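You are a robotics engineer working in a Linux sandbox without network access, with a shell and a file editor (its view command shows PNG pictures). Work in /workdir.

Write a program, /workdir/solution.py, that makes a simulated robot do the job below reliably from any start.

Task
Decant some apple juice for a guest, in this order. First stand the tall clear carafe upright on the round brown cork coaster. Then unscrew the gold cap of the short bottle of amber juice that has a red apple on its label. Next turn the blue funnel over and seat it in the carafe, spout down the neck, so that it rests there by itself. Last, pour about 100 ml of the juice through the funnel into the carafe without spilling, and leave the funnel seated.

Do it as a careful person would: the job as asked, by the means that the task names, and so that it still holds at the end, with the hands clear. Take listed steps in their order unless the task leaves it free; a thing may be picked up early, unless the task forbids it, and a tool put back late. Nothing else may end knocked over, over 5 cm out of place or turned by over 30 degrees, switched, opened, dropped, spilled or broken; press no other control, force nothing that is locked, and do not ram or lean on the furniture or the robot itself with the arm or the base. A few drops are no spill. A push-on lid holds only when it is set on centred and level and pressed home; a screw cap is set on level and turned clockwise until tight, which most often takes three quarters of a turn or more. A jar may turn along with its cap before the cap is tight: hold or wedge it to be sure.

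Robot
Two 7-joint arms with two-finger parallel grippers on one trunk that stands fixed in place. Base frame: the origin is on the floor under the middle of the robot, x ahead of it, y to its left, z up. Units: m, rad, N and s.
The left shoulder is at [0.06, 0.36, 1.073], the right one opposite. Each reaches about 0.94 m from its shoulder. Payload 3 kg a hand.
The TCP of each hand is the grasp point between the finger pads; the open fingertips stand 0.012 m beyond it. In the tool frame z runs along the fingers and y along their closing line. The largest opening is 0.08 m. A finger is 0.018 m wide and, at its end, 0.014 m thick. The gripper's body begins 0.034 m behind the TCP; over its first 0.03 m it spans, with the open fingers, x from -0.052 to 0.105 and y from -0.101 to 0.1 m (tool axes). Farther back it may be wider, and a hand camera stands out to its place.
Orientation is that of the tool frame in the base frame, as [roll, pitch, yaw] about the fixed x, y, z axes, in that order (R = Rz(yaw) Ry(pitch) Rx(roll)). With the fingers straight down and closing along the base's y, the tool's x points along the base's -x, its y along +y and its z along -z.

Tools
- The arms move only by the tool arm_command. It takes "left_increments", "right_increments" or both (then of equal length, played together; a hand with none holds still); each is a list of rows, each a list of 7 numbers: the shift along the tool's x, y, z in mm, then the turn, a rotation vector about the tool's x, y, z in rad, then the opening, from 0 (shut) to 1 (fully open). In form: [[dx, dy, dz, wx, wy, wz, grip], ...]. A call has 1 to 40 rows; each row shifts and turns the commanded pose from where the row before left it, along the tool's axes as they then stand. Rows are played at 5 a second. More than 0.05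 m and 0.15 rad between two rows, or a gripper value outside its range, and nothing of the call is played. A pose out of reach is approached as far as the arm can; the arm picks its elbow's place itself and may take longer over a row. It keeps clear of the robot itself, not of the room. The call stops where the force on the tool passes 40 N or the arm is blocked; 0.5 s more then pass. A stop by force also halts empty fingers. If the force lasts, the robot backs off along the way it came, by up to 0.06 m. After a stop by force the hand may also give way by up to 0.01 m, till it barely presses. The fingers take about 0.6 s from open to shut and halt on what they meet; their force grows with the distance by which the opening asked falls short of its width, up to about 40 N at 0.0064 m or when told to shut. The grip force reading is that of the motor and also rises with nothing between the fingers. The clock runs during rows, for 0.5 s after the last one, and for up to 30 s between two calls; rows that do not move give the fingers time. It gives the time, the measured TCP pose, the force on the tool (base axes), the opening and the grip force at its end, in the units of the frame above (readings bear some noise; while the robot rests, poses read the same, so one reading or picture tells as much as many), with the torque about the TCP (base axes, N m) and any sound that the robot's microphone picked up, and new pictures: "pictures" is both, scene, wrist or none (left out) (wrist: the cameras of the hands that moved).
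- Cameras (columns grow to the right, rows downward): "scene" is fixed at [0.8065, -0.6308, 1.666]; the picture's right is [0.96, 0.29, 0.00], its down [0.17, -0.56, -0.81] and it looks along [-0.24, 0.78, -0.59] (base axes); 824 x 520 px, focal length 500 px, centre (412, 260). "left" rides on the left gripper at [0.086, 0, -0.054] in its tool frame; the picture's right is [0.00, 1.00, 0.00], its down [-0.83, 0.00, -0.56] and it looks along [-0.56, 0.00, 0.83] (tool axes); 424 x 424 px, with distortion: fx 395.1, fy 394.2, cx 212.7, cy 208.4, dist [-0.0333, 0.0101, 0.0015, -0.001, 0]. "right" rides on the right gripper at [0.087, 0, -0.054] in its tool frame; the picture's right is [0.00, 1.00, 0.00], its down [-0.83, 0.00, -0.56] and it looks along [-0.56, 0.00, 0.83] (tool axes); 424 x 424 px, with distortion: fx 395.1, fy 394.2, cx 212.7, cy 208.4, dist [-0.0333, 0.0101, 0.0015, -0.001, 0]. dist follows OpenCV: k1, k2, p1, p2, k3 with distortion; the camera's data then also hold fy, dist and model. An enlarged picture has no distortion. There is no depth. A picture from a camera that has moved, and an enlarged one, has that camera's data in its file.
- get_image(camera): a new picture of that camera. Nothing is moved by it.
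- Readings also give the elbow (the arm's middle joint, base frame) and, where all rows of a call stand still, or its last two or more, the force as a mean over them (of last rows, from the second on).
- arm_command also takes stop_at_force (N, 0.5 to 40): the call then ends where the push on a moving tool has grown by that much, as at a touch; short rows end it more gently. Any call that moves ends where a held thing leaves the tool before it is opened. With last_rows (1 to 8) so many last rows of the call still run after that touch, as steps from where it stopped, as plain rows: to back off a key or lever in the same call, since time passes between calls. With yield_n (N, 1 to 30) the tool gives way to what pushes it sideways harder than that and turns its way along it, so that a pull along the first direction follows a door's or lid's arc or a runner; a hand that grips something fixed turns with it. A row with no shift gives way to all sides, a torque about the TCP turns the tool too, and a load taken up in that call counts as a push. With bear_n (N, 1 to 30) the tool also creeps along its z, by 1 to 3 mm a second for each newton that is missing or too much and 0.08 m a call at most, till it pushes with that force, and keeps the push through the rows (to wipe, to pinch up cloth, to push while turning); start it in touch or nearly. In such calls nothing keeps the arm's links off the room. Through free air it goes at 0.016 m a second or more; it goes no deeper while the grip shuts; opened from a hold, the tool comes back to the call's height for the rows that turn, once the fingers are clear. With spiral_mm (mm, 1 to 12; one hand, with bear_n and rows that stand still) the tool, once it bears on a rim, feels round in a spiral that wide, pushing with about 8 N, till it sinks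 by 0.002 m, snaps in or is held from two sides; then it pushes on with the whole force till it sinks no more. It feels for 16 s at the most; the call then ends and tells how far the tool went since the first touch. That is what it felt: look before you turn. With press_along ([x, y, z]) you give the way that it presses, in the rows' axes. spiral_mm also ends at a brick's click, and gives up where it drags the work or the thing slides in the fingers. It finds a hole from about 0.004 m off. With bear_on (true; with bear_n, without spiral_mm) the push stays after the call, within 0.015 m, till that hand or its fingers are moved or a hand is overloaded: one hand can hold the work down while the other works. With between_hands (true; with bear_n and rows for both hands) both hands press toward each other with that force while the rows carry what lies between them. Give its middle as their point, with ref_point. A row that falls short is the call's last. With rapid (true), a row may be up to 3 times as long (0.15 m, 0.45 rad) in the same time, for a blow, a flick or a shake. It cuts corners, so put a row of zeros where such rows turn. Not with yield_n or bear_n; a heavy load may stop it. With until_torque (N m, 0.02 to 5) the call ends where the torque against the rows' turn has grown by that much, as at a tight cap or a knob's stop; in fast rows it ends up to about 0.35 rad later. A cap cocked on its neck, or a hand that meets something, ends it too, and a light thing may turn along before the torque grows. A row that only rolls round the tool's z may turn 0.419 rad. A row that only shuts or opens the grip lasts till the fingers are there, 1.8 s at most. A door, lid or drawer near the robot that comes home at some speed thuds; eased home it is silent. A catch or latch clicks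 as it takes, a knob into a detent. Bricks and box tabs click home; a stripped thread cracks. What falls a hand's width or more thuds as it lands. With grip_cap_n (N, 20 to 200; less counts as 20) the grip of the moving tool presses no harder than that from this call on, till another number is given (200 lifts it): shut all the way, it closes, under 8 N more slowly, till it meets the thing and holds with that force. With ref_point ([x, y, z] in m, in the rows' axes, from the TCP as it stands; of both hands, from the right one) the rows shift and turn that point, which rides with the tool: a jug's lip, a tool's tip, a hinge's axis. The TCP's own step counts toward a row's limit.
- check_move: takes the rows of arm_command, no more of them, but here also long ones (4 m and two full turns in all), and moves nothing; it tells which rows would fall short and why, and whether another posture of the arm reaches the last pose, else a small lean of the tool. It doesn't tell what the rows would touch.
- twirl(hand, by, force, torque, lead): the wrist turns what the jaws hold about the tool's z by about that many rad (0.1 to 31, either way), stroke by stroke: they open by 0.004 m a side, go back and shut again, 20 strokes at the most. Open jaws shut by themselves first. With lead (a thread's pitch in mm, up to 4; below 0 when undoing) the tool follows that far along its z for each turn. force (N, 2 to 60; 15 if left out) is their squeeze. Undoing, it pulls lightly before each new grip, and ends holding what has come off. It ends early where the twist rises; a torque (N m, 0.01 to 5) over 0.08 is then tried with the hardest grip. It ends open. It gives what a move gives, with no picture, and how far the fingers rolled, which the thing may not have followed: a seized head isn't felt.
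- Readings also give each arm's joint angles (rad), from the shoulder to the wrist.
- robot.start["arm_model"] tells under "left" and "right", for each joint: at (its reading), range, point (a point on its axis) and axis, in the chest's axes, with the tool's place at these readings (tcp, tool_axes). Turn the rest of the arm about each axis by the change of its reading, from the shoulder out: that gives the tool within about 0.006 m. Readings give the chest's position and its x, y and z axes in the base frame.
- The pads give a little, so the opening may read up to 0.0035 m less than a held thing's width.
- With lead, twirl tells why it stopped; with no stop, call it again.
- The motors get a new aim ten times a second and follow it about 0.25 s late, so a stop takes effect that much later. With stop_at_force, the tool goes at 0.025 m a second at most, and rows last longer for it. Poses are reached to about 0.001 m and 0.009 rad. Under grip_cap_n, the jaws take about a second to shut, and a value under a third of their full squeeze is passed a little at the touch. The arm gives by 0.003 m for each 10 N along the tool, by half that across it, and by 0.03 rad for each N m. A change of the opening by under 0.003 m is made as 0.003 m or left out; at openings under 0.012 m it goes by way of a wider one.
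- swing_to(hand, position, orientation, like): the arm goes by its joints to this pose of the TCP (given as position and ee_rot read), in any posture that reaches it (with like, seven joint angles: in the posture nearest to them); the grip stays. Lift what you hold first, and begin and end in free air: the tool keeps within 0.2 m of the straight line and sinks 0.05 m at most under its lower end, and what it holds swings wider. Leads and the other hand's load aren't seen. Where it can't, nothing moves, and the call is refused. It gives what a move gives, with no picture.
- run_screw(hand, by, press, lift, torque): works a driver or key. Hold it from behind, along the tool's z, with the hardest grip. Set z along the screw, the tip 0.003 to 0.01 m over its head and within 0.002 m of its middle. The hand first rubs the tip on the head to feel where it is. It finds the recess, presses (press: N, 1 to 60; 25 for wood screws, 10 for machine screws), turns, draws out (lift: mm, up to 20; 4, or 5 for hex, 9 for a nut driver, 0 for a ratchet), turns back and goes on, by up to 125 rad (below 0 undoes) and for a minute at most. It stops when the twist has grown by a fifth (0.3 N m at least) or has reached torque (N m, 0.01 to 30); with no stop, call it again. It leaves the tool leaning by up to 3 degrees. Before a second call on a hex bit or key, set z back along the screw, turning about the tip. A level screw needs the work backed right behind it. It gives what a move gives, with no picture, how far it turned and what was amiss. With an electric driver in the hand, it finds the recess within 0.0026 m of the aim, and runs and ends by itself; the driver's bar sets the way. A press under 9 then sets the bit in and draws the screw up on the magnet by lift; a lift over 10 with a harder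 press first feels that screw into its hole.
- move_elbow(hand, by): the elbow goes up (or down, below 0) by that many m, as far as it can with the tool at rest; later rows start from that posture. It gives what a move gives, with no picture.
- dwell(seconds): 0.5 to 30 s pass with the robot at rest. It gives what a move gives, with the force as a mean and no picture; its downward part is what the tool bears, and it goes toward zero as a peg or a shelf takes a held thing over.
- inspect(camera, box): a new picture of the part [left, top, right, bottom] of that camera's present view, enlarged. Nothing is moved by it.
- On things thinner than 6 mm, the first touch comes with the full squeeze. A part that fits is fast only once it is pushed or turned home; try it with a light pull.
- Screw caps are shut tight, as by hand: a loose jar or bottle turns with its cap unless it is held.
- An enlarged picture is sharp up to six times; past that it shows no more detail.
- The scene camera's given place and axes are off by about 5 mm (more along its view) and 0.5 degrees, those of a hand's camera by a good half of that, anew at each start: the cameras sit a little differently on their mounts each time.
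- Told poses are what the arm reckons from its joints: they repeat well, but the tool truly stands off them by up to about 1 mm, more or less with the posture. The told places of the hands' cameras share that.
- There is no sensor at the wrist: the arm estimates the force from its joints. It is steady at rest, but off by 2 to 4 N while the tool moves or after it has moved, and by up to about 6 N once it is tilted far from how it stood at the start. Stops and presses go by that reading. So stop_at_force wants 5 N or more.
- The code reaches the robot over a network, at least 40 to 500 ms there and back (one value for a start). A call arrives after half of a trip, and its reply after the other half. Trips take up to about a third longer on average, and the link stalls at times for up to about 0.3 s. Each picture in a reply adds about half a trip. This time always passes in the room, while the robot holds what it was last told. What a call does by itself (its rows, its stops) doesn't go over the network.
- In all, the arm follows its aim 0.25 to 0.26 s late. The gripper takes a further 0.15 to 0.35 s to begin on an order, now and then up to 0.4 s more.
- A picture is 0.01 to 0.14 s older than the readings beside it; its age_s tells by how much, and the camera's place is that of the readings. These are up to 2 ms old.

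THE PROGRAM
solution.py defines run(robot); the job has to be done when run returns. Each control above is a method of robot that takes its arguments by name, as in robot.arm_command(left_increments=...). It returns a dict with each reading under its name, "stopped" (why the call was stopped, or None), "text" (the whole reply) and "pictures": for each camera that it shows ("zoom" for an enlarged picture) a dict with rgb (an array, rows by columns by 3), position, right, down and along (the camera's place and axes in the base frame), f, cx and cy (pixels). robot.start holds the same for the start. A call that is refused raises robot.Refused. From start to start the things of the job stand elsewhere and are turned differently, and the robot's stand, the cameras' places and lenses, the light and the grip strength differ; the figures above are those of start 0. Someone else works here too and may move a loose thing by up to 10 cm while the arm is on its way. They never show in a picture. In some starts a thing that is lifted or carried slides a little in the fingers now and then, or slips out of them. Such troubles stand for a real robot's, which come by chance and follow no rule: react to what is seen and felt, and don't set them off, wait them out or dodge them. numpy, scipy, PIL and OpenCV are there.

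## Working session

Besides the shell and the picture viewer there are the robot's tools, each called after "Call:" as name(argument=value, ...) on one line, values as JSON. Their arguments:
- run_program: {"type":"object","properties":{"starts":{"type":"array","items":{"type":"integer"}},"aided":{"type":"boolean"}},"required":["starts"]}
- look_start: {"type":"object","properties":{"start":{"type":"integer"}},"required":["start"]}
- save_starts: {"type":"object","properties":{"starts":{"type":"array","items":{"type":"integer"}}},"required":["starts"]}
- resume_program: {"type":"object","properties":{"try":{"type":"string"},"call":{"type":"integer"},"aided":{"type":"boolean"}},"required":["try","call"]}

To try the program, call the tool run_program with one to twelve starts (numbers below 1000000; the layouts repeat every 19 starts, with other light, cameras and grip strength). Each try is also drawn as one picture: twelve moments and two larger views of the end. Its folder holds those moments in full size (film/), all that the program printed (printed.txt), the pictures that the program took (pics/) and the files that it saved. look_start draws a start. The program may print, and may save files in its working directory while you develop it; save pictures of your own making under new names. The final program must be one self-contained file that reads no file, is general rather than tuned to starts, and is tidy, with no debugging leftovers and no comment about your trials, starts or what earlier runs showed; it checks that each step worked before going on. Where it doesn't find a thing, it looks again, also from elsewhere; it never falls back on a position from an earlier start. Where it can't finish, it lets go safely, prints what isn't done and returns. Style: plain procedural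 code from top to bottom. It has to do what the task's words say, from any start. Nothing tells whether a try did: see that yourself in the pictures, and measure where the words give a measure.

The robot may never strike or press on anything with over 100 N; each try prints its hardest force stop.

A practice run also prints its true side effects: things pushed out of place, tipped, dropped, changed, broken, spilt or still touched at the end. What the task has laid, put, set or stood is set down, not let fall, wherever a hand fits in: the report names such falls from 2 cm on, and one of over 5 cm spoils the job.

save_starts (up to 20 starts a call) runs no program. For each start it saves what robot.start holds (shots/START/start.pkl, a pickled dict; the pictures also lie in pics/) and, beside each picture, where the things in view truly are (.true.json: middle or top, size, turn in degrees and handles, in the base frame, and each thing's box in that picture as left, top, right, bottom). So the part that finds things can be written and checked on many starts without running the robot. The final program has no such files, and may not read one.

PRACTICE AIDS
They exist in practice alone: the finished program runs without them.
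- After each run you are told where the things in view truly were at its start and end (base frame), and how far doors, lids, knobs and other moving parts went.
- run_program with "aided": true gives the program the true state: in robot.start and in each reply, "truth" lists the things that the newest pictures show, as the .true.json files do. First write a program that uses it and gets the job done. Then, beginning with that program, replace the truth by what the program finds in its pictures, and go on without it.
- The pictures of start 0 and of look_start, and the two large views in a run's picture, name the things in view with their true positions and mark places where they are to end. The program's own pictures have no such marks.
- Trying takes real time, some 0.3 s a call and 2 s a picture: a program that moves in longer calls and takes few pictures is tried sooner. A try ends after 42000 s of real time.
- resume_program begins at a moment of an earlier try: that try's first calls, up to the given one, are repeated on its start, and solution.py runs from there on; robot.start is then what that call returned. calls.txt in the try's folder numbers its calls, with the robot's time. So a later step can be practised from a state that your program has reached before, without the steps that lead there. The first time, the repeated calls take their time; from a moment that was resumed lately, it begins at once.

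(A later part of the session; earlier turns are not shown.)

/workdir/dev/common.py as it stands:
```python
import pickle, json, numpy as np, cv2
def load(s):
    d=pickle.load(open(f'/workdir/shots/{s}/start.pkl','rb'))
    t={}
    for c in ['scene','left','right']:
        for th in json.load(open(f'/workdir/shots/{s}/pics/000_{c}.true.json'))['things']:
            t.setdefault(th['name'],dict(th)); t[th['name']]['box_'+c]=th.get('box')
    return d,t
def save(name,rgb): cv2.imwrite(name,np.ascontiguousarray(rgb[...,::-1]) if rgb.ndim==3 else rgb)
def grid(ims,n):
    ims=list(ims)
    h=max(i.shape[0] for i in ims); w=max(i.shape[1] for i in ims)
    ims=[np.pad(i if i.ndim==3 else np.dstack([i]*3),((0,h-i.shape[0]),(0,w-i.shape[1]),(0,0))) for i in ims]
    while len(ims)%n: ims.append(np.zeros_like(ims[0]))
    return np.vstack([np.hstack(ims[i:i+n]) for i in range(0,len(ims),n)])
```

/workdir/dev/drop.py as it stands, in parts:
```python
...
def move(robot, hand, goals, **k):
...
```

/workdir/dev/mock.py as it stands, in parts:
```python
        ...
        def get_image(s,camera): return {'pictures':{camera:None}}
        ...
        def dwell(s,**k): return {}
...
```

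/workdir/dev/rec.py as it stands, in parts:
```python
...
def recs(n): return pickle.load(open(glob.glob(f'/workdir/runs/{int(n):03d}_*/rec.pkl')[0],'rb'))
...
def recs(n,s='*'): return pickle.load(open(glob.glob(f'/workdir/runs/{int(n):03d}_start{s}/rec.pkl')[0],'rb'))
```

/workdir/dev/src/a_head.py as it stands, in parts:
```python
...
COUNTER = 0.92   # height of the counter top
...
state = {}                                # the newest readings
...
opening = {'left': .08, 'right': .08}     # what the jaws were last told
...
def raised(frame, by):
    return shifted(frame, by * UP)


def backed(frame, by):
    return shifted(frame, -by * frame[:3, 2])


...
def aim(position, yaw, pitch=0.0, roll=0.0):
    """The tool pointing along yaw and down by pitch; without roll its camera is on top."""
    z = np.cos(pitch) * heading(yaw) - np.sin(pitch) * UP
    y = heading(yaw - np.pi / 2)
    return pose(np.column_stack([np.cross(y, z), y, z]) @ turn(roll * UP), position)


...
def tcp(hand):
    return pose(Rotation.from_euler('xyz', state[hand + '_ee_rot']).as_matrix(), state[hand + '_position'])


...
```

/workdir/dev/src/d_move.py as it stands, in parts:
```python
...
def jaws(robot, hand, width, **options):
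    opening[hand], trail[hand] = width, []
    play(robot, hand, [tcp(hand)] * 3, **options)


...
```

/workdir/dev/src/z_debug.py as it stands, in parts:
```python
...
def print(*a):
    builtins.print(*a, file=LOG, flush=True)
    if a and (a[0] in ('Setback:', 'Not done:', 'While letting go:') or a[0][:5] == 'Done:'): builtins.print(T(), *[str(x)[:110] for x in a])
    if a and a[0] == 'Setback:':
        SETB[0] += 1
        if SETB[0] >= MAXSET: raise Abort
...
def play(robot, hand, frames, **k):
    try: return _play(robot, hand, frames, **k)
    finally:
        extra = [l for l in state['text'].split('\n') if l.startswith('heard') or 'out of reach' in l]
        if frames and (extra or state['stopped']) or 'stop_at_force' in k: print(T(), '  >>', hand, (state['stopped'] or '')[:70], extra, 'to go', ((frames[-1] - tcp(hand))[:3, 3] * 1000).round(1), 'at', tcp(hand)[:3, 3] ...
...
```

View /workdir/runs/030_start40/film.png

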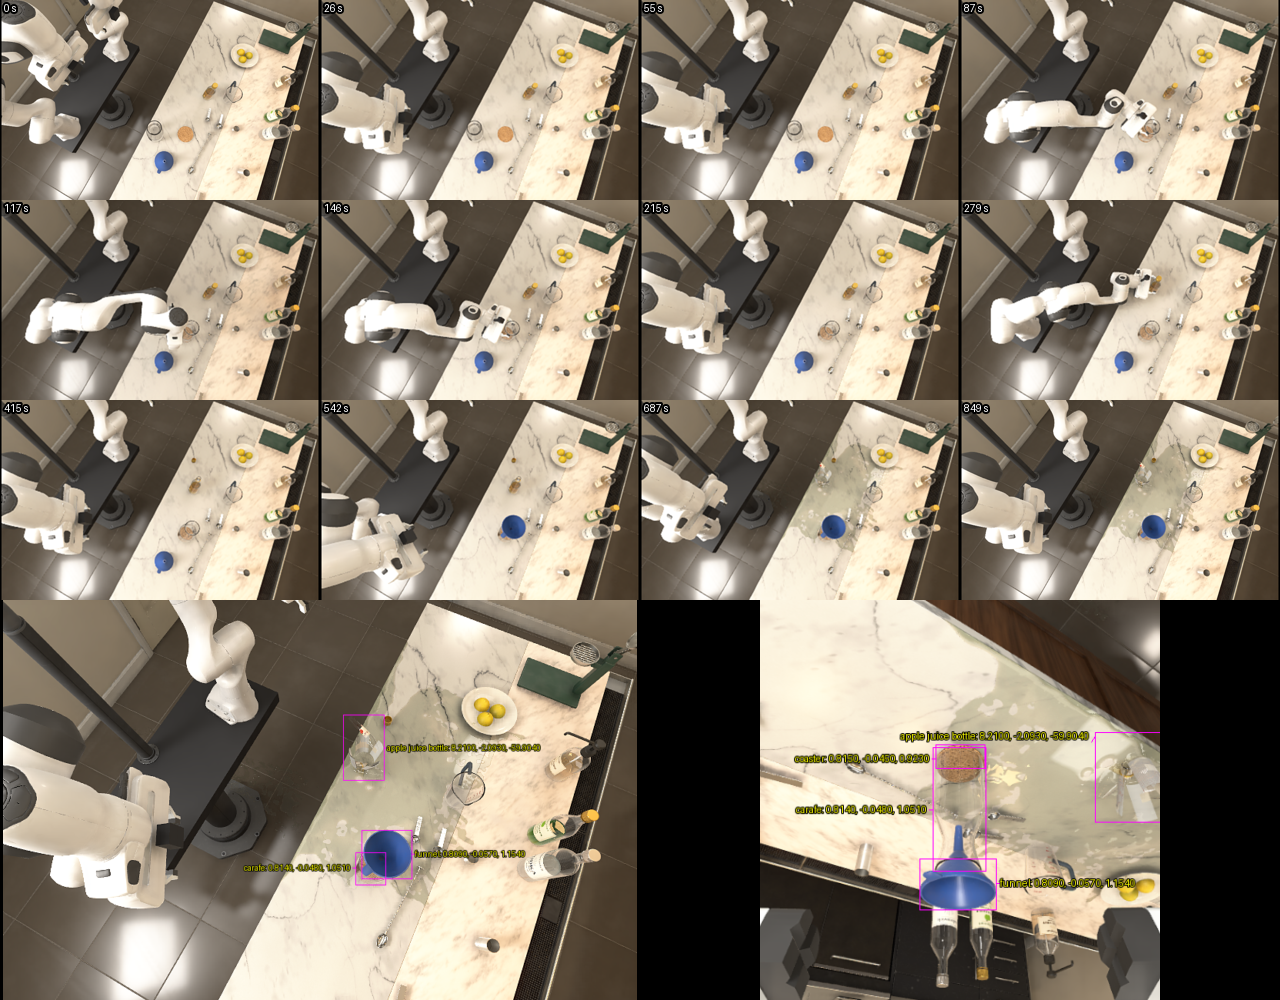

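```bash
cd /workdir/dev; cat rec.py; cat src/z_debug.py; awk '{print}' ../runs/030_start40/calls.txt | sed -n '175,215p' | cut -c1-260
```

```text
import glob,pickle,sys
from common import *
exec(''.join(open(f).read() for f in sorted(glob.glob('/workdir/dev/src/[a-e]_*.py'))))
np.set_printoptions(precision=3,suppress=True,linewidth=200)
NAMES = {'carafe': 'carafe', 'coaster': 'coaster', 'bottle': 'apple juice bottle', 'funnel': 'funnel', 'turned funnel': 'funnel', 'fallen funnel': 'funnel'}
def recs(n): return pickle.load(open(glob.glob(f'/workdir/runs/{int(n):03d}_*/rec.pkl')[0],'rb'))
def setup(r):
    state.update(r['state']); eye_shift[r['hand']]=r['shift']; known['cap off']=r['cap_off']; things.clear(); things.update(r['things'])
    v=prepare(r['pic'],r['hand']); p=r['pic']
    v['rgb']=cv2.undistort(p['rgb'],np.array([[p['f'],0,p['cx']],[0,p['fy'],p['cy']],[0,0,1]]),p['dist'])
    return v
def tfoot(r,name):
    t=r['truth'][NAMES[name]]; p=np.array([*t['centre'][:2],t['foot_top_z'][0]])
    if name=='funnel': p-=.01*heading(np.radians(t['yaw']))
    return p
def draw(v,curves,k=2,img=None):
    big=cv2.resize(v['rgb'] if img is None else img,None,fx=k,fy=k,interpolation=cv2.INTER_CUBIC)
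    for c in curves:
        for u in project(v,np.reshape(c,(-1,3))):
            if np.abs(u).max()<1e4: cv2.circle(big,tuple(np.int32((u+.5)*k)),1,(255,0,255),-1)
    return big
def ring(foot,z,r,n=49): return foot+z*UP+r*heading(np.linspace(0,2*np.pi,n))
def recs(n,s='*'): return pickle.load(open(glob.glob(f'/workdir/runs/{int(n):03d}_start{s}/rec.pkl')[0],'rb'))


# ================= debugging only
import pickle, time
np.set_printoptions(precision=3, suppress=True, linewidth=200)
NAMES = {'carafe': 'carafe', 'coaster': 'coaster', 'bottle': 'apple juice bottle', 'funnel': 'funnel', 'turned funnel': 'funnel', 'fallen funnel': 'funnel'}
REC = []; TR = {}
_run, _notice, _choose, _tip, _see, _level, _pour, _grip, _set_down, _locate, _play, _tab = run, notice, set_out, tip_bottle, fit_funnel, juice_level, pour_juice, grip, set_down, locate, play, tab_direction
import builtins
LOG = open('log.txt', 'w'); SETB = [0]; MAXSET = 7
class Abort(BaseException): pass
def print(*a):
    builtins.print(*a, file=LOG, flush=True)
    if a and (a[0] in ('Setback:', 'Not done:', 'While letting go:') or a[0][:5] == 'Done:'): builtins.print(T(), *[str(x)[:110] for x in a])
    if a and a[0] == 'Setback:':
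        SETB[0] += 1
        if SETB[0] >= MAXSET: raise Abort
def T(): return '%6.1f' % state['time_s']
def look(robot, hand):
    r = robot.get_image(camera=hand); v = prepare(r['pictures'][hand], hand)
    tr = {x['name']: x for x in r.get('truth', [])}
    for k, x in tr.items():
        if k in TR and np.linalg.norm(np.subtract(x['centre'], TR[k]['centre'])) > .004: print(T(), '   truth', k, TR[k]['centre'], '->', x['centre'], 'tilt', x['tilt'])
    TR.update(tr); v['id'] = len(REC)
    REC.append(dict(pic=r['pictures'][hand], hand=hand, state={k: x for k, x in state.items() if k not in ('pictures', 'text')}, shift=eye_shift[hand], truth=dict(TR), cap_off=known['cap off'], things=dict(things), asked=[]))
    return v
SC = []
def locate(view, name, *a):
    r = _locate(view, name, *a); SC.append(r[1]); return r
def notice(views, name, *a, **k):
    SC.clear(); ok = _notice(views, name, *a, **k); t = TR.get(NAMES[name])
    for v in views: REC[v['id']]['asked'].append(name)
    err = (things[name][:2] - t['centre'][:2]) * 1000 if ok and t else None
    print(T(), 'notice', name, [v['id'] for v in views], np.round(SC, 2), things[name] if ok else 'NOT SEEN', '' if err is None else 'err %s' % err.round(1))
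    if HELP > 1 and name == 'bottle' and t and (not ok or np.abs(err).max() > 8):
        things[name] = np.array([*t['centre'][:2], COUNTER]); print('      HELPED'); return True
    return ok
def set_out(robot, hand, purpose, options, *a, **k):
    route = _choose(robot, hand, purpose, options, *a, **k)
    print(T(), 'plan', hand, purpose, [(*f[:3, 3].round(2).tolist(), int(np.degrees(np.arctan2(f[1, 2], f[0, 2])))) for f in (route[min(3, len(route) - 1)], route[-1])], joints(hand).round(1))
    return route
def fit_funnel(view, mouth, axis, *a):
    m, x, s = _see(view, mouth, axis, *a); REC[view['id']]['asked'].append(('fit', mouth, axis)); t = TR.get('funnel', {})
    print(T(), 'fit funnel', view['id'], 'shift', ((m - mouth) * 1000).round(1), 'axis', x, 'score %.2f' % s, 'centre', m + .0625 * x, 'true', t.get('centre'), t.get('tilt'))
    return m, x, s
def tab_direction(*a):
    r = _tab(*a); print(T(), 'tab', r); return r
def juice_level(views, foot):
    r = _level(views, foot); print(T(), 'level', [v['id'] for v in views], '%.4f' % r, [round(float(_level([v], foot)), 4) for v in views], '%.0f ml' % juice_volume(r))
    for v in views: REC[v['id']]['asked'].append(('level', foot))
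    return r
def grip(robot, hand, name, *a, **k):
    try: _grip(robot, hand, name, *a, **k)
    finally: print(T(), 'grip', hand, name, state[hand + '_grip_width'], opening[hand], state[hand + '_gripper_force'])
def play(robot, hand, frames, **k):
    try: return _play(robot, hand, frames, **k)
    finally:
        extra = [l for l in state['text'].split('\n') if l.startswith('heard') or 'out of reach' in l]
        if frames and (extra or state['stopped']) or 'stop_at_force' in k: print(T(), '  >>', hand, (state['stopped'] or '')[:70], extra, 'to go', ((frames[-1] - tcp(hand))[:3, 3] * 1000).round(1), 'at', tcp(hand)[:3, 3], 'F', state[hand + '_ft_force'], 'w', state[hand + '_grip_width'])
def tip_bottle(robot, hand, tool_at, volume, goal):
    if POUR: return _tip(robot, hand, tool_at, volume, goal)
_lip = lip_in_hand
def lip_in_hand(view, hand, *a):
    REC[view['id']]['asked'].append('lip'); t = TR.get('apple juice bottle')
    if t: print(T(), 'true lip', (np.linalg.inv(tcp(hand)) @ [*(np.array(t['centre']) + .0965 * tcp(hand)[:3, 0]), 1])[:3], t['tilt'])
    r = _lip(view, hand, *a)
    print(T(), 'lip', view['id'], r); return r
def pour_juice(robot):
    _pour(robot); print(T(), 'to pour', known['to pour'])
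    if not POUR: known['to pour'] = 0
def run(robot):
    t0 = time.time(); twirl = robot.twirl
    def twirl2(**k):
        r = twirl(**k); print(T(), 'twirl', r['stopped'], r[k['hand'] + '_grip_width'], r['right_ft_force'], r['left_ft_force']); return r
    robot.twirl = twirl2; check = robot.check_move
    def check2(**k):
        r = check(**k)
        if 'every row is in' not in r['text']: print(T(), 'CHECK', r['text'][:250].replace('\n', ' / '))
        return r
    robot.check_move = check2
    try: _run(robot)
    except Abort: pass
    finally:
        pickle.dump(REC, open('rec.pkl', 'wb')); print(T(), 'end; real %.0f s' % (time.time() - t0), 'edge %.3f' % known['edge'], eye_shift)
175 425.9 s arm_command
176 426.0 s get_image
177 428.4 s arm_command
178 430.6 s arm_command
179 432.2 s arm_command
180 433.8 s arm_command
181 435.4 s arm_command
182 435.9 s check_move
183 438.9 s arm_command
184 441.2 s arm_command
185 448.6 s arm_command
186 448.7 s get_image
187 450.4 s check_move
188 453.4 s arm_command
189 456.3 s arm_command
190 458.1 s arm_command
191 461.3 s arm_command
192 462.9 s arm_command
193 463.0 s check_move
194 465.2 s arm_command
195 468.2 s arm_command
196 471.2 s swing_to
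197 471.5 s check_move
198 476.9 s arm_command
199 477.4 s check_move
200 479.8 s arm_command
201 481.9 s arm_command
202 482.0 s get_image
203 483.3 s check_move
204 485.9 s arm_command
205 487.8 s arm_command
206 489.4 s arm_command
207 489.5 s check_move
208 491.3 s arm_command
209 493.7 s arm_command
210 497.0 s swing_to
211 497.2 s check_move
212 499.0 s arm_command
213 500.8 s arm_command
214 502.6 s swing_to
215 502.7 s get_image
```

```bash
cd /workdir/dev; sed -n '240,275p' ../runs/030_start40/calls.txt; cat > t40.py <<'E'
from rec import *
R=recs(30,40)
ims=[]
for i in (54,55,56,57,58,59):
    r=R[i]; s=r['state']
    print(i,r['hand'],s['time_s'],s['left_position'],s['left_ee_rot'],s['left_grip_width'],s['left_gripper_force'],s['left_ft_force'],s['stopped'], r['truth']['apple juice bottle']['centre'])
    ims.append(r['pic']['rgb'])
from PIL import Image
Image.fromarray(np.vstack([np.hstack(ims[:3]),np.hstack(ims[3:])])).save('/tmp/t40.png')
E
python t40.py
```

```text
240 553.1 s arm_command
241 553.3 s get_image
242 555.6 s arm_command
243 555.7 s get_image
244 557.5 s arm_command
245 557.5 s get_image
246 560.4 s arm_command
247 562.0 s arm_command
248 566.2 s arm_command
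249 566.3 s get_image
250 569.6 s arm_command
251 569.7 s get_image
252 574.2 s arm_command
253 575.8 s arm_command
254 584.4 s arm_command
255 586.5 s arm_command
256 587.3 s arm_command
257 589.0 s arm_command
258 590.8 s arm_command
259 592.2 s arm_command
260 592.3 s get_image
261 593.7 s arm_command
262 593.8 s get_image
263 597.2 s arm_command
264 600.4 s swing_to
265 602.4 s swing_to
266 602.5 s get_image
267 602.6 s get_image
268 610.4 s swing_to
269 610.5 s get_image
270 612.6 s swing_to
271 621.8 s swing_to
272 621.9 s get_image
273 623.5 s swing_to
274 634.4 s swing_to
275 634.5 s get_image
54 left 557.5 [0.6765, 0.2133, 1.0543] [-1.667, -1.569, -0.95] 0.0799 0.0 [1.8, 1.3, 2.6] None [0.739, 0.251, 1.016]
55 right 566.2 [0.8083, 0.1371, 1.1948] [1.175, -1.57, 1.968] 0.0577 54.2 [4.5, 0.9, -2.7] None [0.81, 0.137, 1.211]
56 right 569.6 [0.81, 0.0519, 1.2236] [-1.574, -0.616, -1.567] 0.0577 54.4 [4.1, 0.5, -3.0] None [0.811, 0.038, 1.232]
57 left 592.2 [0.6769, 0.2123, 1.0529] [2.178, -1.564, 1.492] 0.0798 0.0 [2.6, 1.4, -2.2] None [0.669, 0.22, 1.069]
58 left 593.7 [0.678, 0.2126, 1.1005] [-2.418, -1.571, -0.195] 0.0798 0.1 [3.2, 1.9, -1.6] None [0.67, 0.22, 1.116]
59 left 602.4 [0.434, 0.3537, 1.4557] [3.141, 0.221, 2.742] 0.0798 0.0 [-0.3, -1.9, -1.5] None [8.21, -2.093, -59.904]
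```

View /tmp/t40.png

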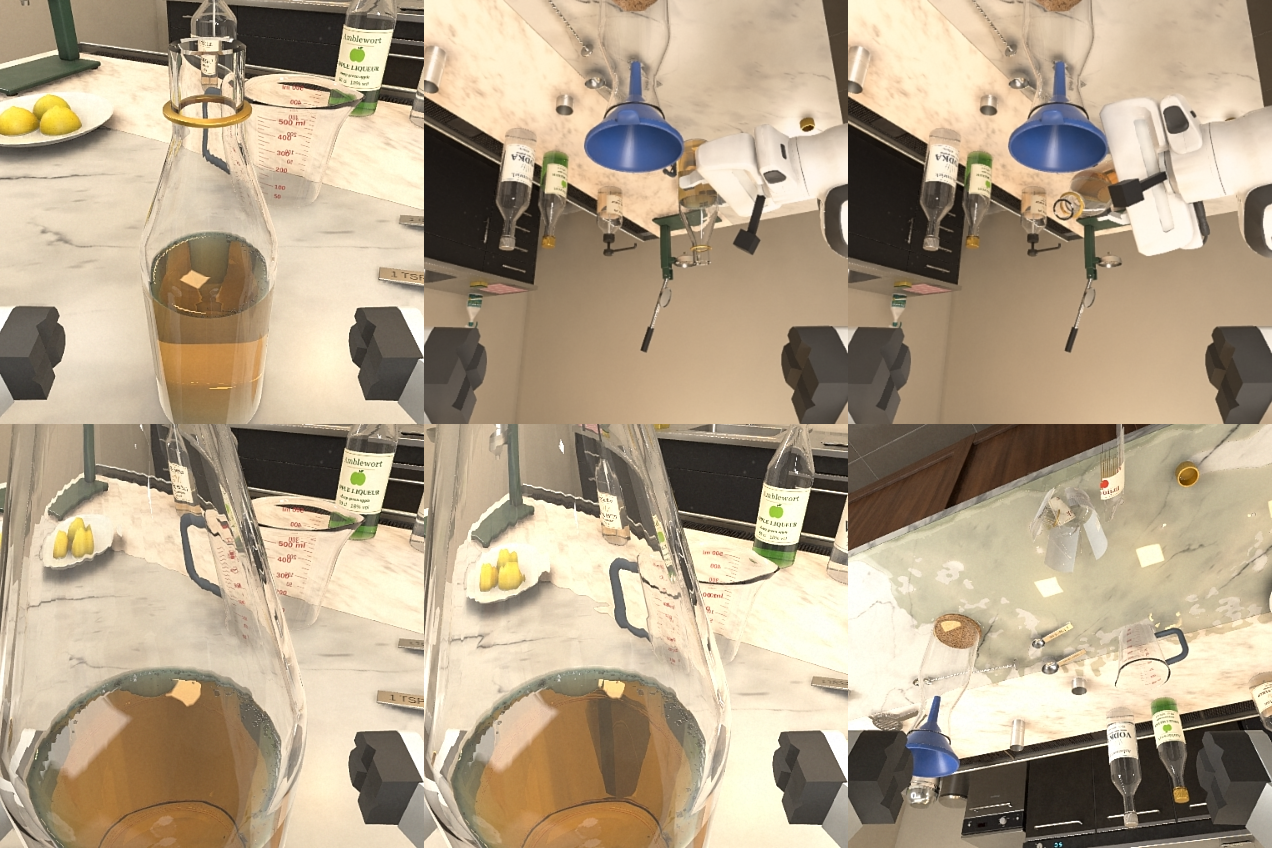

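```bash
cd /workdir/dev; cat mkres.py; cat build.sh; cat src/c_see.py; grep -h "notice bottle" ../runs/0*/log.txt | wc -l
```

```text
# usage: mkres.py RUN START BODY -> res.py
from rec import *
R=recs(sys.argv[1],sys.argv[2]); s=R[0]['state']
import json,re
conv=lambda o: repr(json.loads(json.dumps(o,default=lambda a:np.asarray(a).tolist())))
edge=re.findall(r'edge ([\d.]+)',open(glob.glob(f'/workdir/runs/{int(sys.argv[1]):03d}_start{sys.argv[2]}/log.txt')[0]).read())[-1]
open('res.py','w').write(f"""
def _run(robot):
    state['arm_model'] = {conv(s['arm_model'])}
    state.update(robot.start); known['edge'] = {edge}
    eye_shift.update({{k: np.array(v) for k, v in {conv({r['hand']:r['shift'] for r in R[:2]})}.items()}})
    {sys.argv[3]}
""")
#!/bin/bash
# usage: build.sh final | build.sh POUR HELP [extra file]
cd /workdir/dev
if [ "$1" = final ]; then cat src/[a-e]_*.py > ../solution.py; else (cat src/[a-e]_*.py src/z_debug.py; echo "POUR, HELP = $1, $2"; [ -n "$3" ] && cat $3) > ../solution.py; fi
python3 -m py_compile ../solution.py && wc -l ../solution.py; rm -rf ../__pycache__


# ---------------------------------------------------------------- seeing

def prepare(picture, hand):
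    """A hand camera's picture as the maps that things are looked for in, with the camera's pose."""
    focal = np.array([picture['f'], picture.get('fy', picture['f'])])
    centre = np.array([picture['cx'], picture['cy']])
    lens = np.array([[focal[0], 0, centre[0]], [0, focal[1], centre[1]], [0, 0, 1]])
    rgb = cv2.undistort(picture['rgb'], lens, np.array(picture.get('dist', np.zeros(5))))
    red, green, blue = np.log(cv2.GaussianBlur(rgb.astype(np.float32), (0, 0), .7) + 12).transpose(2, 0, 1)
    light = (red + green + blue) / 3
    white = light >= np.percentile(light, 70)
    warm = red - blue - np.median((red - blue)[white])
    ruddy = red - green - np.median((red - green)[white])
    return {'place': picture['position'] + tcp(hand)[:3, :3] @ eye_shift[hand], 'focal': focal, 'centre': centre,
            'axes': np.column_stack([picture['right'], picture['down'], picture['along']]),
            'dark': -light, 'warm': warm, 'blue': np.maximum(-warm, 0), 'amber': np.minimum(warm, 3 * ruddy)}


def project(view, points):
    local = (points - view['place']) @ view['axes']
    return local[..., :2] / np.maximum(local[..., 2:], 1e-3) * view['focal'] + view['centre']


def sample(view, channel, pixels):
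    """A map's values at these pixels; NaN outside the picture."""
    return map_coordinates(view[channel], [pixels[..., 1], pixels[..., 0]], order=1, cval=np.nan)


def outline(view, feet, axis, low, high):
    """The closed outline, as the camera sees it, of the cone between two (height, radius) rings."""
    (z0, r0), (z1, r1) = low, high
    sight = view['place'] - feet
    height = np.sum(sight * axis, 1, keepdims=True)
    front = sight - height * axis
    limb = np.arccos(np.clip((r0 + (r1 - r0) * (height - z0) / (z1 - z0)) / np.linalg.norm(front, axis=1)[:, None], -1, 1))
    arc, flank = np.linspace(0, 1, 21), np.linspace(0, 1, 9)[1:]
    angle = np.hstack([-limb + arc * 2 * (limb - np.pi * (height < z0)), limb + 0 * flank,
                       limb - arc[1:] * 2 * (limb - np.pi * (height > z1)), -limb + 0 * flank])[..., None]
    share = np.concatenate([0 * arc, flank, 1 + 0 * arc[1:], 1 - flank])[:, None]
    front = unit(front)
    radial = np.cos(angle) * front[:, None] + np.sin(angle) * np.cross(axis, front)[:, None]
    return feet[:, None] + (z0 + share * (z1 - z0)) * np.reshape(axis, (-1, 1, 3)) + (r0 + share * (r1 - r0)) * radial


def across(view, channel, curves, reach):
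    """A map's values just inside, on and just outside each piece of closed curves, and the pieces' shares."""
    pixels = project(view, curves)
    middle, piece = (pixels[:, 1:] + pixels[:, :-1]) / 2, np.diff(pixels, axis=1)
    normal = piece[..., ::-1] * [1, -1]
    span = np.maximum(2, reach * view['focal'][0] / np.linalg.norm(curves[:, :1] - view['place'], axis=2, keepdims=True))
    out = unit(normal) * np.sign(np.sum(normal * middle, (1, 2), keepdims=True)) * span
    length = np.linalg.norm(piece, axis=2)
    return [sample(view, channel, middle + k * out) for k in (-1, 0, 1)] + [length / (length.sum(1, keepdims=True) + 1e-9)]


def edge_match(view, channel, contrast, feet, axis, low, high, reach):
    """How much of a cone's outline shows as an edge of about that contrast, from 0 to 1."""
    inside, _, outside, share = across(view, channel, outline(view, feet, axis, low, high), reach)
    return np.nansum(share * np.tanh(np.maximum(inside - outside, 0) / contrast), 1)


def funnel_match(view, mouths, axis, reach):
    bowl = edge_match(view, 'blue', .5, mouths, axis, (.002, .0585), (.075, .007), reach)
    return .75 * bowl + .25 * edge_match(view, 'blue', .5, mouths, axis, (.075, .0075), (.126, .005), reach)


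def fallen_match(view, feet, reach):
    """How well the picture shows the funnel lying with its mouth over each place, and the yaw of its spout."""
    yaws, scores = np.radians(np.arange(0, 360, 4)), np.zeros((len(feet), 90))
    mouths = feet + LYING_MOUTH * UP
    for i in np.flatnonzero(sample(view, 'blue', project(view, mouths)) > .45):
        axes = np.cos(LYING_DIP) * heading(yaws) - np.sin(LYING_DIP) * UP
        scores[i] = funnel_match(view, np.tile(mouths[i], (len(yaws), 1)), axes, reach)
    return scores.max(1), yaws[scores.argmax(1)]


def ring_match(view, channel, contrast, centres, radius, reach):
    """How much of a level ring shows as a line of about that contrast, from 0 to 1."""
    rings = centres[:, None] + radius * heading(np.linspace(0, 2 * np.pi, 49))
    inside, line, outside, share = across(view, channel, rings, reach)
    return np.nansum(share * np.tanh(np.maximum(line - np.maximum(inside, outside), 0) / contrast), 1)


def neck_match(view, lips):
    """From afar the open bottle's lip and the gold collar under it show as lines; close by, the collar is clearer."""
    lines = np.sqrt(ring_match(view, 'dark', .15, lips, .0112, .003)
                    * ring_match(view, 'warm', .15, lips - .0215 * UP, .0125, .003))
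    collar = edge_match(view, 'amber', .3, lips, UP, *COLLAR, .002)
    return np.where(np.linalg.norm(lips - view['place'], axis=1) < .25, collar, lines)


def match(view, name, feet, reach):
    """How well the picture shows the thing standing at each of these places, from 0 to 1."""
    if name == 'coaster':
        return edge_match(view, 'amber', .35, feet, UP, *PROFILE[name], reach)
    if name == 'funnel':
        return funnel_match(view, feet, UP, reach)
    if name == 'fallen funnel':
        return fallen_match(view, feet, reach)[0]
    if name == 'turned funnel':
        return edge_match(view, 'blue', .5, feet, UP, (.05, .007), (.123, .0585), max(reach, .004))
    if name == 'carafe':   # of the clear glass, the rim shows as a dark line and the foot as a grey disc
        foot = edge_match(view, 'dark', .1, feet, UP, (0, .046), (.008, .046), .008)
        return ring_match(view, 'dark', .12, feet + .249 * UP, .036, .003) * (.7 + .3 * foot)
    if known['cap off']:
        top = neck_match(view, feet + .193 * UP)
    else:
        top = edge_match(view, 'warm', .5, feet, UP, (.1705, .015), (.1955, .015), reach)
    juice = edge_match(view, 'amber', .2, feet, UP, (.003, .029), (.075, .029), .008)
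    return top * np.minimum(1, .4 + 3 * juice)


def locate(view, name, near, height):
    """The place where the picture shows the thing best, and how well."""
    step = .003 if name in ('carafe', 'bottle') else .006
    if near is None:
        feet = lattice(known['edge'] + np.arange(0, .42, step), np.arange(-.45, .65, step), [height])
        off_centre = np.abs(project(view, feet + .8 * PROFILE[name][-1][0] * UP) / view['centre'] - 1).max(1)
        feet = feet[off_centre <= max(1.2, off_centre.min())]
    else:
        feet = near * [1, 1, 0] + lattice(*[np.arange(-.024, .025, step / 2)] * 2, [height])
    score = np.concatenate([match(view, name, part, step) for part in np.array_split(feet, 1 + len(feet) // 2000)])
    for step in (.0015, .0004):
        feet = feet[score.argmax()] + lattice(*[np.arange(-4, 5) * step] * 2, [0])
        score = match(view, name, feet, 1.5 * step)
    return feet[score.argmax()], score.max()


def fit_funnel(view, mouth, axis, spread=.012):
    """The funnel's pose in the picture near this guess: middle of the mouth, axis toward the spout, match."""
    for scale in spread * .7 ** np.arange(9):
        mouths = mouth + chance.normal(0, scale, (900, 3))
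        axes = unit(axis + chance.normal(0, 12 * scale, (900, 3)))
        score = funnel_match(view, mouths, axes, scale / 2)
        best = np.argsort(score)[-12:]
        mouth, axis = mouths[best].mean(0), unit(axes[best].mean(0))
    return mouth, axis, score.max()


def tab_direction(view, mouth, axis):
    """The way that the tab on the funnel's rim points."""
    ways = unit(np.cross(axis, heading(np.radians(np.arange(0, 360, 3)))))
    blue = np.nan_to_num(sample(view, 'blue', project(view, mouth + np.array([.066, .07, .074])[:, None, None] * ways)))
    return unit((np.minimum(blue, .6).mean(0) ** 4) @ ways)


def juice_level(views, foot):
    """The height of the juice in the standing bottle. Its surface shows as a dark disc with the juice's colour.

    The far edge counts most, since the label may hide the near one."""
    levels = np.arange(.012, .145, .0005)
    radii = np.interp(levels, *np.transpose(BOTTLE_INSIDE))[:, None, None]
    score = 0
    for view in views:
        away = np.arctan2(*(foot - view['place'])[1::-1])
        rings = foot + levels[:, None, None] * UP + radii * heading(away + np.radians(np.arange(-60, 301, 5)))
        edge = np.nan_to_num([np.tanh((inside - outside) / .6) for inside, _, outside, _ in
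                              (across(view, 'dark', rings, reach) for reach in (.001, .003))]).mean(0)
        colour = np.nan_to_num(across(view, 'warm', rings, .007)[0][:, :24]).mean(1)
        score = score + edge[:, :24].mean(1) * (1 + edge[:, 28:68].mean(1)) * np.clip(.3 + colour / .3, 0, 1)
    return levels[score.argmax()]


def counter_edge(view):
    """Where the counter top begins, along x."""
    depths = np.arange(.38, .7, .004)
    points = lattice(depths, view['place'][1] + np.linspace(-.15, .15, 21), [COUNTER])
    dark = np.median(sample(view, 'dark', project(view, points)).reshape(len(depths), -1), 1)
    return depths[np.nanargmax(dark[:-6] - dark[6:]) + 5]


def free_spots(radius, leaving=None):
    """Places (cost, foot) on the front of the counter where a thing of that radius can stand."""
    spots = lattice(known['edge'] + np.array([.06, .11, .16]), np.arange(-.4, .61, .05), [COUNTER])
    patches = spots[:, None] + lattice(*[np.linspace(-radius, radius, 9)] * 2, [0])
    clutter = np.ones(len(spots))
    for view in known['views']:
        dark = sample(view, 'dark', project(view, patches))
        clutter = np.minimum(clutter, 1 - np.mean(dark < np.percentile(view['dark'], 30) + .35, 1))
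    return [(3 * amount, spot) for amount, spot in zip(clutter, spots)
            if all(apart(spot, foot) > radius + PROFILE[name][0][1] + .03 for name, foot in things.items()
                   if name != leaving)]


def calibrate(picture, hand):
    """How far the camera sits from its told place, going by where the edges of the open finger pads show."""
    view, tool = prepare(picture, hand), tcp(hand)
    edges = np.array([(8, 49, 1, 0), (8, 46, 1, 0), (7.9, 43, 1, 0), (7.8, 41, 1, 0), (6, 39.3, 0, -1),
                      (-.5, 39.3, 0, -1), (-2.6, 39.3, 0, -1), (-5.8, 39.8, 0, -1), (-9.6, 40.9, 0, -1)])
    edges = np.vstack([edges, edges * [1, -1, 1, -1]])   # x and y in mm, and the way out of the pad
    shift = np.zeros(3)
    for step, count in ((.0008, 14), (.0002, 6)):
        shifts = shift + lattice(*[np.arange(-count, count + 1) * step] * 3)
        sides = [np.column_stack([edges[:, :2] / 1000 + k * (step + .0003) * edges[:, 2:], np.full(len(edges), .011)])
                 - shifts[:, None] for k in (-1, 1)]
        pad, beyond = [sample(view, 'dark', project(view, side @ tool[:3, :3].T + tool[:3, 3])) for side in sides]
        shift = shifts[np.nansum(np.exp(-beyond / 2) - np.exp(-pad / 2), 1).argmax()]
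    return shift
963
```

```bash
cd /workdir/dev; python mkres.py 30 40 "exp(robot)"; cat >> res.py <<'E'
def rel(robot, tag):
    r = robot.get_image(camera='left'); t = {x['name']: x for x in r['truth']}.get('apple juice bottle')
    p = (np.linalg.inv(tcp('left')) @ [*t['centre'], 1])[:3] * 1000 if t else None
    builtins.print(tag, p.round(1) if t else None, t and t['centre'], t and t['tilt'], t and t['yaw'], 'w', state['left_grip_width'], state['left_gripper_force'], 'F', state['left_ft_force'], state['left_torque'], state['stopped'])
def exp(robot):
    h = 'left'; opening[h] = 0
    rel(robot, 'start')
    for w in (.0585, .062, .066, .072):
        jaws(robot, h, w); rel(robot, 'w %.4f' % w)
    state.update(robot.dwell(seconds=3)); rel(robot, 'dwell')
    jaws(robot, h, .08); rel(robot, 'open')
    move(robot, h, [backed(tcp(h), .02)], step=.012); rel(robot, 'back')
E
./build.sh 0 0 res.py
```

```text
1326 ../solution.py
```

Call:
resume_program(try="030_start40", call=256, aided=true)

```text
start 40: the program ran to its end; ended at 600 s after 15 calls; force stops 0; side effects: apple juice is still touched; picture: runs/031_start40/film.png
truly, at the start (base frame, m): carafe middle [0.645, -0.13, 1.045], turned -90.0 degrees; coaster middle [0.815, -0.045, 0.923], turned 128.0 degrees; apple juice bottle middle [0.84, 0.252, 1.016], turned 165.0 degrees; funnel middle [0.765, -0.26, 0.982], turned -90.0 degrees
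truly, at the end (base frame, m): carafe middle [0.814, -0.048, 1.051], turned -91.0 degrees; apple juice bottle middle [0.719, 0.249, 1.017], turned 165.0 degrees; funnel middle [0.809, -0.057, 1.154], turned -115.0 degrees; measuring teaspoon middle [0.899, 0.135, 0.923], turned -81.0 degrees; apple juice bottle cap middle [0.653, 0.46, 0.93], turned 130.0 degrees; measuring jug middle [0.97, 0.323, 0.974], turned -78.0 degrees; measuring tablespoon middle [0.982, 0.126, 0.925], turned -86.0 degrees; single shot measure middle [1.085, 0.125, 0.933], turned -100.0 degrees; bar spoon middle [0.94, -0.111, 0.932], turned -95.0 degrees
start [16.3 -0.7  1.1] [0.74, 0.247, 1.017] 0 163.0 w 0.0578 53.7 F [2.5, 0.5, 0.8] [0.08, 0.52, 0.28] None
w 0.0585 [16.3 -0.6 -1.2] [0.738, 0.246, 1.017] 0 159.0 w 0.0589 0.2 F [2.9, 2.2, 5.8] [-0.02, 0.64, 0.35] None
w 0.0620 [16.3 -2.3 -1.5] [0.737, 0.247, 1.017] 0 159.0 w 0.0617 0.1 F [3.8, 1.2, 6.2] [-0.17, 0.64, 0.32] None
w 0.0660 [16.2 -3.7 -1.8] [0.736, 0.248, 1.017] 0 157.0 w 0.0658 0.1 F [3.5, 2.3, 6.5] [-0.03, 0.79, 0.25] None
w 0.0720 [16.3 -6.8 -2.5] [0.734, 0.25, 1.017] 0 155.0 w 0.0718 0.0 F [3.8, 1.3, 6.0] [0.0, 0.72, 0.25] None
dwell [16.3 -6.8 -2.5] [0.734, 0.25, 1.017] 0 155.0 w 0.0718 0.1 F [4.0, 1.4, 6.0] [0.02, 0.72, 0.26] None
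open [ 16.3 -10.9  -4.4] [0.73, 0.253, 1.017] 0 153.0 w 0.0797 0.0 F [3.5, 1.0, 4.9] [-0.15, 0.71, 0.27] None
back [ 16.4 -11.7   2.3] [0.719, 0.249, 1.017] 0 165.0 w 0.0798 0.4 F [5.2, 3.3, 5.5] [-0.03, 0.74, 0.05] None
```

```bash
cd /workdir/dev; python mkres.py 30 40 "exp(robot)"; cat > relf.py <<'E'
def rel(robot, tag, h='left'):
    r = robot.get_image(camera=h); t = {x['name']: x for x in r['truth']}.get('apple juice bottle')
    p = (np.linalg.inv(tcp(h)) @ [*t['centre'], 1])[:3] * 1000 if t else None
    builtins.print(tag, p.round(1) if t else None, t and t['centre'], t and t['tilt'], t and t['yaw'], 'w', state[h + '_grip_width'], state[h + '_gripper_force'], 'F', state[h + '_ft_force'], (state['stopped'] or '')[:30])
    return p, t
E
cat relf.py >> res.py; cat >> res.py <<'E'
def exp(robot):
    h = 'left'; opening[h] = 0
    rel(robot, 'start')
    jaws(robot, h, .066); rel(robot, 'w .066')
    for k in range(4):
        play(robot, h, [raised(tcp(h), -.003)]); rel(robot, 'down')
    jaws(robot, h, .08); rel(robot, 'open')
    move(robot, h, [backed(tcp(h), .02)], step=.012); rel(robot, 'back')
E
./build.sh 0 0 res.py; grep -h "grip .* bottle" ../runs/02[5-9]*/log.txt ../runs/030*/log.txt | awk '{print $5, $7}' | sort | uniq -c | awk '{printf "%s:%s(%s) ", $2,$3,$1}'
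```

```text
1327 ../solution.py
0.0573:39.6(1) 0.0573:40.4(1) 0.0574:41.3(1) 0.0574:42.9(1) 0.0574:43.0(1) 0.0574:47.0(1) 0.0575:42.7(1) 0.0575:42.9(1) 0.0575:49.9(1) 0.0576:44.7(1) 0.0576:50.0(1) 0.0577:45.4(1) 0.0577:52.0(1) 0.0577:52.2(1) 0.0577:54.3(1) 0.0578:47.1(1) 0.0578:54.4(1) 0.0579:39.7(1) 0.0579:40.2(1) 0.0579:46.3(1) 0.0579:54.5(1) 0.058:40.2(1) 0.058:40.4(1) 0.058:43.5(1) 0.058:44.2(1) 0.058:44.8(1) 0.058:51.4(1) 0.058:54.8(1) 0.058:55.1(1) 0.0582:40.4(1) 0.0582:44.3(1) 0.0582:44.7(1) 0.0583:42.3(1) 0.0583:46.8(2) 0.0583:46.9(2) 0.0583:47.1(1) 0.0583:55.3(1) 0.0584:43.7(1) 0.0585:42.9(1) 0.0585:45.0(1) 0.0586:47.0(1) 0.0586:52.3(1) 0.0587:42.5(1) 0.0587:46.4(1) 0.0587:54.2(1) 0.0587:55.7(1) 0.0588:39.7(1) 0.0588:39.8(1) 0.0588:41.2(1) 0.0588:42.9(1) 0.0588:44.2(1) 0.0588:44.9(1) 0.0588:45.3(1) 0.0588:47.3(1) 0.0588:51.5(1) 0.0588:51.7(1) 0.0589:42.2(1) 0.0589:42.5(1) 0.0589:44.6(1) 0.0589:44.9(1) 0.0589:45.7(1) 0.0589:45.9(1) 0.0589:46.8(1) 0.0589:46.9(1) 0.0589:47.0(3) 0.0589:47.2(2) 0.0589:47.3(1) 0.0589:50.6(1) 0.0589:53.9(1) 0.059:41.7(1) 0.059:44.0(1) 0.059:44.1(1) 0.059:49.7(1) 0.059:50.6(1) 0.059:53.7(1) 0.059:53.9(1) 0.059:54.4(1) 0.059:54.8(1) 0.0591:42.5(1) 0.0591:42.8(1) 0.0591:43.0(1) 0.0591:43.3(1) 0.0591:45.1(1) 0.0591:50.1(1) 0.0591:50.5(1) 0.0591:53.8(1) 0.0592:44.3(1) 
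```

Call:
resume_program(try="030_start40", call=256, aided=true)

```text
start 40: the program ran to its end; ended at 597 s after 15 calls; force stops 0; side effects: apple juice is still touched; apple juice does not stay where it was left; picture: runs/032_start40/film.png
truly, at the start (base frame, m): carafe middle [0.645, -0.13, 1.045], turned -90.0 degrees; coaster middle [0.815, -0.045, 0.923], turned 128.0 degrees; apple juice bottle middle [0.84, 0.252, 1.016], turned 165.0 degrees; funnel middle [0.765, -0.26, 0.982], turned -90.0 degrees
truly, at the end (base frame, m): carafe middle [0.814, -0.048, 1.051], turned -91.0 degrees; apple juice bottle middle [0.723, 0.252, 1.017], turned 166.0 degrees; funnel middle [0.809, -0.057, 1.154], turned -115.0 degrees; measuring teaspoon middle [0.899, 0.135, 0.923], turned -81.0 degrees; apple juice bottle cap middle [0.653, 0.46, 0.93], turned 130.0 degrees; measuring jug middle [0.97, 0.323, 0.974], turned -78.0 degrees; measuring tablespoon middle [0.982, 0.126, 0.925], turned -86.0 degrees; single shot measure middle [1.085, 0.125, 0.933], turned -100.0 degrees; bar spoon middle [0.94, -0.111, 0.932], turned -95.0 degrees
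start [16.3 -0.7  1.1] [0.74, 0.247, 1.017] 0 163.0 w 0.0578 53.7 F [2.5, 0.5, 0.8] 
w .066 [15.3 -3.8 -1.7] [0.736, 0.248, 1.016] 0 159.0 w 0.0657 0.1 F [3.1, 0.0, 4.4] 
down [15.3 -3.8 -1.8] [0.736, 0.248, 1.016] 0 159.0 w 0.0658 0.1 F [1.5, 0.7, 10.5] 
down [15.3 -3.9 -1.9] [0.736, 0.248, 1.016] 0 159.0 w 0.0659 0.9 F [0.2, 1.0, 16.5] 
down [15.3 -3.9 -1.8] [0.736, 0.248, 1.016] 0 159.0 w 0.0659 1.3 F [-1.0, 1.1, 22.4] 
down [15.3 -4.  -1.9] [0.736, 0.248, 1.016] 0 159.0 w 0.0661 1.8 F [-2.6, 1.3, 28.6] 
open [ 16.4 -11.4  -2.6] [0.732, 0.255, 1.017] 0 156.0 w 0.0798 0.6 F [3.4, 2.1, 2.8] 
back [ 16.2 -11.6   1.7] [0.723, 0.252, 1.017] 1 166.0 w 0.0799 0.7 F [9.5, 7.4, 24.9]
```

```bash
cd /workdir/dev; python mkres.py 30 40 "exp(robot)"; cat relf.py >> res.py; cat >> res.py <<'E'
def exp(robot):
    h = 'left'; opening[h] = 0
    g = tcp(h)
    def test(tag):
        jaws(robot, h, .08); p, t = rel(robot, tag + ' open')
        return abs(p[1]) < 8
    jaws(robot, h, 0, grip_cap_n=20); rel(robot, 'cap20')
    if test('R4'): return
    jaws(robot, h, 0, grip_cap_n=20); rel(robot, 'cap20')
    if test('R1'): return
    jaws(robot, h, 0, grip_cap_n=200); rel(robot, 'hard')
    if test('R1b'): return
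    move(robot, h, [backed(g, -.008)], step=.004); rel(robot, 'fwd')
    jaws(robot, h, 0, grip_cap_n=20); rel(robot, 'cap20')
    if test('R2'): return
    move(robot, h, [backed(g, .015)], step=.004); rel(robot, 'back')
    jaws(robot, h, 0, grip_cap_n=20); rel(robot, 'cap20')
    if test('R3'): return
E
./build.sh 0 0 res.py
```

```text
1337 ../solution.py
```

Call:
resume_program(try="030_start40", call=256, aided=true)

```text
start 40: the program ran to its end; ended at 612 s after 24 calls; force stops 0; side effects: none; picture: runs/033_start40/film.png
truly, at the start (base frame, m): carafe middle [0.645, -0.13, 1.045], turned -90.0 degrees; coaster middle [0.815, -0.045, 0.923], turned 128.0 degrees; apple juice bottle middle [0.84, 0.252, 1.016], turned 165.0 degrees; funnel middle [0.765, -0.26, 0.982], turned -90.0 degrees
truly, at the end (base frame, m): carafe middle [0.814, -0.048, 1.051], turned -91.0 degrees; apple juice bottle middle [0.728, 0.243, 1.017], turned 165.0 degrees; funnel middle [0.809, -0.057, 1.154], turned -115.0 degrees; measuring teaspoon middle [0.899, 0.135, 0.923], turned -81.0 degrees; apple juice bottle cap middle [0.653, 0.46, 0.93], turned 130.0 degrees; measuring jug middle [0.97, 0.323, 0.974], turned -78.0 degrees; measuring tablespoon middle [0.982, 0.126, 0.925], turned -86.0 degrees; single shot measure middle [1.085, 0.125, 0.933], turned -100.0 degrees; bar spoon middle [0.94, -0.111, 0.932], turned -95.0 degrees
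cap20 [16.3 -0.7  1.2] [0.74, 0.247, 1.017] 0 163.0 w 0.0578 22.2 F [2.8, -0.1, 5.8] 
R4 open [ 16.4 -10.8  -4.4] [0.73, 0.253, 1.017] 0 153.0 w 0.0798 0.1 F [3.1, 0.7, 2.4] 
cap20 [16.3 -0.4 -3.4] [0.736, 0.245, 1.017] 0 153.0 w 0.0594 16.7 F [2.5, 1.6, 2.7] 
R1 open [ 16.4 -10.5  -4.4] [0.73, 0.253, 1.017] 0 153.0 w 0.0799 0.1 F [2.8, 2.2, 2.4] 
hard [16.3 -0.4 -4.7] [0.735, 0.244, 1.017] 0 152.0 w 0.0592 53.9 F [2.4, 2.2, 2.4] 
R1b open [ 16.3 -10.9  -4.3] [0.73, 0.253, 1.017] 0 152.0 w 0.0799 0.0 F [3.8, 0.4, 2.7] 
fwd [ 16.4 -10.8  -4.1] [0.737, 0.257, 1.017] 0 152.0 w 0.0799 0.1 F [1.9, 1.3, 6.2] 
cap20 [16.4 -1.1 -4.2] [0.743, 0.25, 1.017] 0 153.0 w 0.0594 17.0 F [4.3, 2.6, 6.3] 
R2 open [ 16.3 -10.6  -4.1] [0.738, 0.257, 1.017] 0 153.0 w 0.0799 0.1 F [3.2, 0.7, 6.4] 
back [ 15.6 -12.2   2.5] [0.723, 0.252, 1.016] 0 165.0 w 0.0799 0.1 F [5.5, 3.0, 5.0] 
cap20 [17.2 -0.1  3.4] [0.729, 0.241, 1.017] 2 165.0 w 0.058 17.0 F [2.2, 1.8, 3.2] 
R3 open [17.2 -2.8  2.6] [0.727, 0.243, 1.017] 0 165.0 w 0.0799 0.0 F [2.7, 1.3, 3.2]
```

```bash
cd /workdir/dev; python mkres.py 30 40 "exp(robot)"; cat relf.py >> res.py; cat >> res.py <<'E'
def cur(h='left'):
    t = {x['name']: x for x in state['truth']}['apple juice bottle']
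    return (np.linalg.inv(tcp(h)) @ [*t['centre'], 1])[:3] * 1000, t
def free(robot, h):
    for n in range(1, 7):
        g = tcp(h)
        move(robot, h, [backed(g, .018 * (1 if n % 2 else -1))], step=.006)
        jaws(robot, h, 0, grip_cap_n=20); jaws(robot, h, .08, pictures='wrist')
        if abs(cur()[0][1]) < 8: return n
    raise Abort
def exp(robot):
    h = 'left'; opening[h] = 0
    yaw0 = np.arctan2(*tcp(h)[1::-1, 2])
    jaws(robot, h, .08, pictures='wrist'); builtins.print('freed', free(robot, h))
    for force in (200, 20):
        for dz in (0, .0035, .007):
            line = []
            for dy in range(0, 33, 3):
                t = cur()[1]
                g = backed(aim(np.array([*t['centre'][:2], COUNTER + .08]), np.radians(t['yaw'] - 165 + dy - 15) + yaw0), dz)
                move(robot, h, [g], step=.01)
                jaws(robot, h, 0, grip_cap_n=force); w = state['left_grip_width']; z = cur()[0][2]
                jaws(robot, h, .08); p, t = cur()
                line.append('%d:%.1f/z%.0f/y%.0f' % (dy, w * 1000, z, p[1]) + ('!%d' % free(robot, h) if abs(p[1]) > 8 else ''))
            builtins.print(force, dz, ' '.join(line))
E
./build.sh 0 0 res.py
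```

```text
1344 ../solution.py
```

Call:
resume_program(try="030_start40", call=256, aided=true)

```text
start 40: the program crashed; ended at 760 s after 113 calls; force stops 0; side effects: apple juice is still touched; picture: runs/034_start40/film.png
truly, at the start (base frame, m): carafe middle [0.645, -0.13, 1.045], turned -90.0 degrees; coaster middle [0.815, -0.045, 0.923], turned 128.0 degrees; apple juice bottle middle [0.84, 0.252, 1.016], turned 165.0 degrees; funnel middle [0.765, -0.26, 0.982], turned -90.0 degrees
truly, at the end (base frame, m): carafe middle [0.814, -0.048, 1.051], turned -91.0 degrees; apple juice bottle middle [0.735, 0.264, 1.017], turned 114.0 degrees; funnel middle [0.809, -0.057, 1.154], turned -115.0 degrees; apple juice bottle cap middle [0.653, 0.46, 0.93], turned 130.0 degrees; measuring teaspoon middle [0.899, 0.135, 0.923], turned -81.0 degrees; measuring jug middle [0.97, 0.323, 0.974], turned -78.0 degrees; measuring tablespoon middle [0.982, 0.126, 0.925], turned -86.0 degrees; single shot measure middle [1.085, 0.125, 0.933], turned -100.0 degrees; bar spoon middle [0.94, -0.111, 0.932], turned -95.0 degrees; lemon half middle [0.965, 0.625, 0.932], turned -90.0 degrees
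freed 3
200 0 0:58.9/z0/y-0 3:58.9/z-1/y0 6:58.7/z0/y-0 9:58.2/z0/y-1 12:58.0/z0/y-0 15:57.5/z-1/y0 18:58.0/z-0/y-0 21:58.2/z-0/y0 24:58.7/z-1/y-1 27:58.9/z1/y-0 30:58.9/z-0/y-1
200 0.0035 0:58.9/z3/y-1 3:58.8/z4/y-1 6:58.7/z4/y0 9:58.2/z3/y-0 12:57.7/z4/y-0 15:57.3/z4/y0 18:58.0/z4/y-0 21:58.4/z3/y-1 24:58.7/z4/y-1 27:58.9/z3/y0 30:58.9/z3/y-1
200 0.007 0:58.9/z8/y-1 3:58.9/z7/y-1 6:58.7/z7/y-0 9:58.2/z6/y-1 12:57.5/z7/y-1 15:57.3/z6/y-0 18:57.5/z6/y0 21:58.2/z7/y-0 24:58.7/z7/y-0 27:58.9/z7/y-1 30:58.9/z6/y9!1
Traceback (most recent call last):
  File "solution.py", line 1304, in run
    try: _run(robot)
         ~~~~^^^^^^^
  File "solution.py", line 1314, in _run
    exp(robot)
    ~~~^^^^^^^
  File "solution.py", line 1340, in exp
    move(robot, h, [g], step=.01)
    ~~~~^^^^^^^^^^^^^^^^^^^^^^^^^
  File "solution.py", line 558, in move
    raise Setback(f'the {hand} arm fell short of where it was sent')
<run_path>.Setback: the left arm fell short of where it was sent
```

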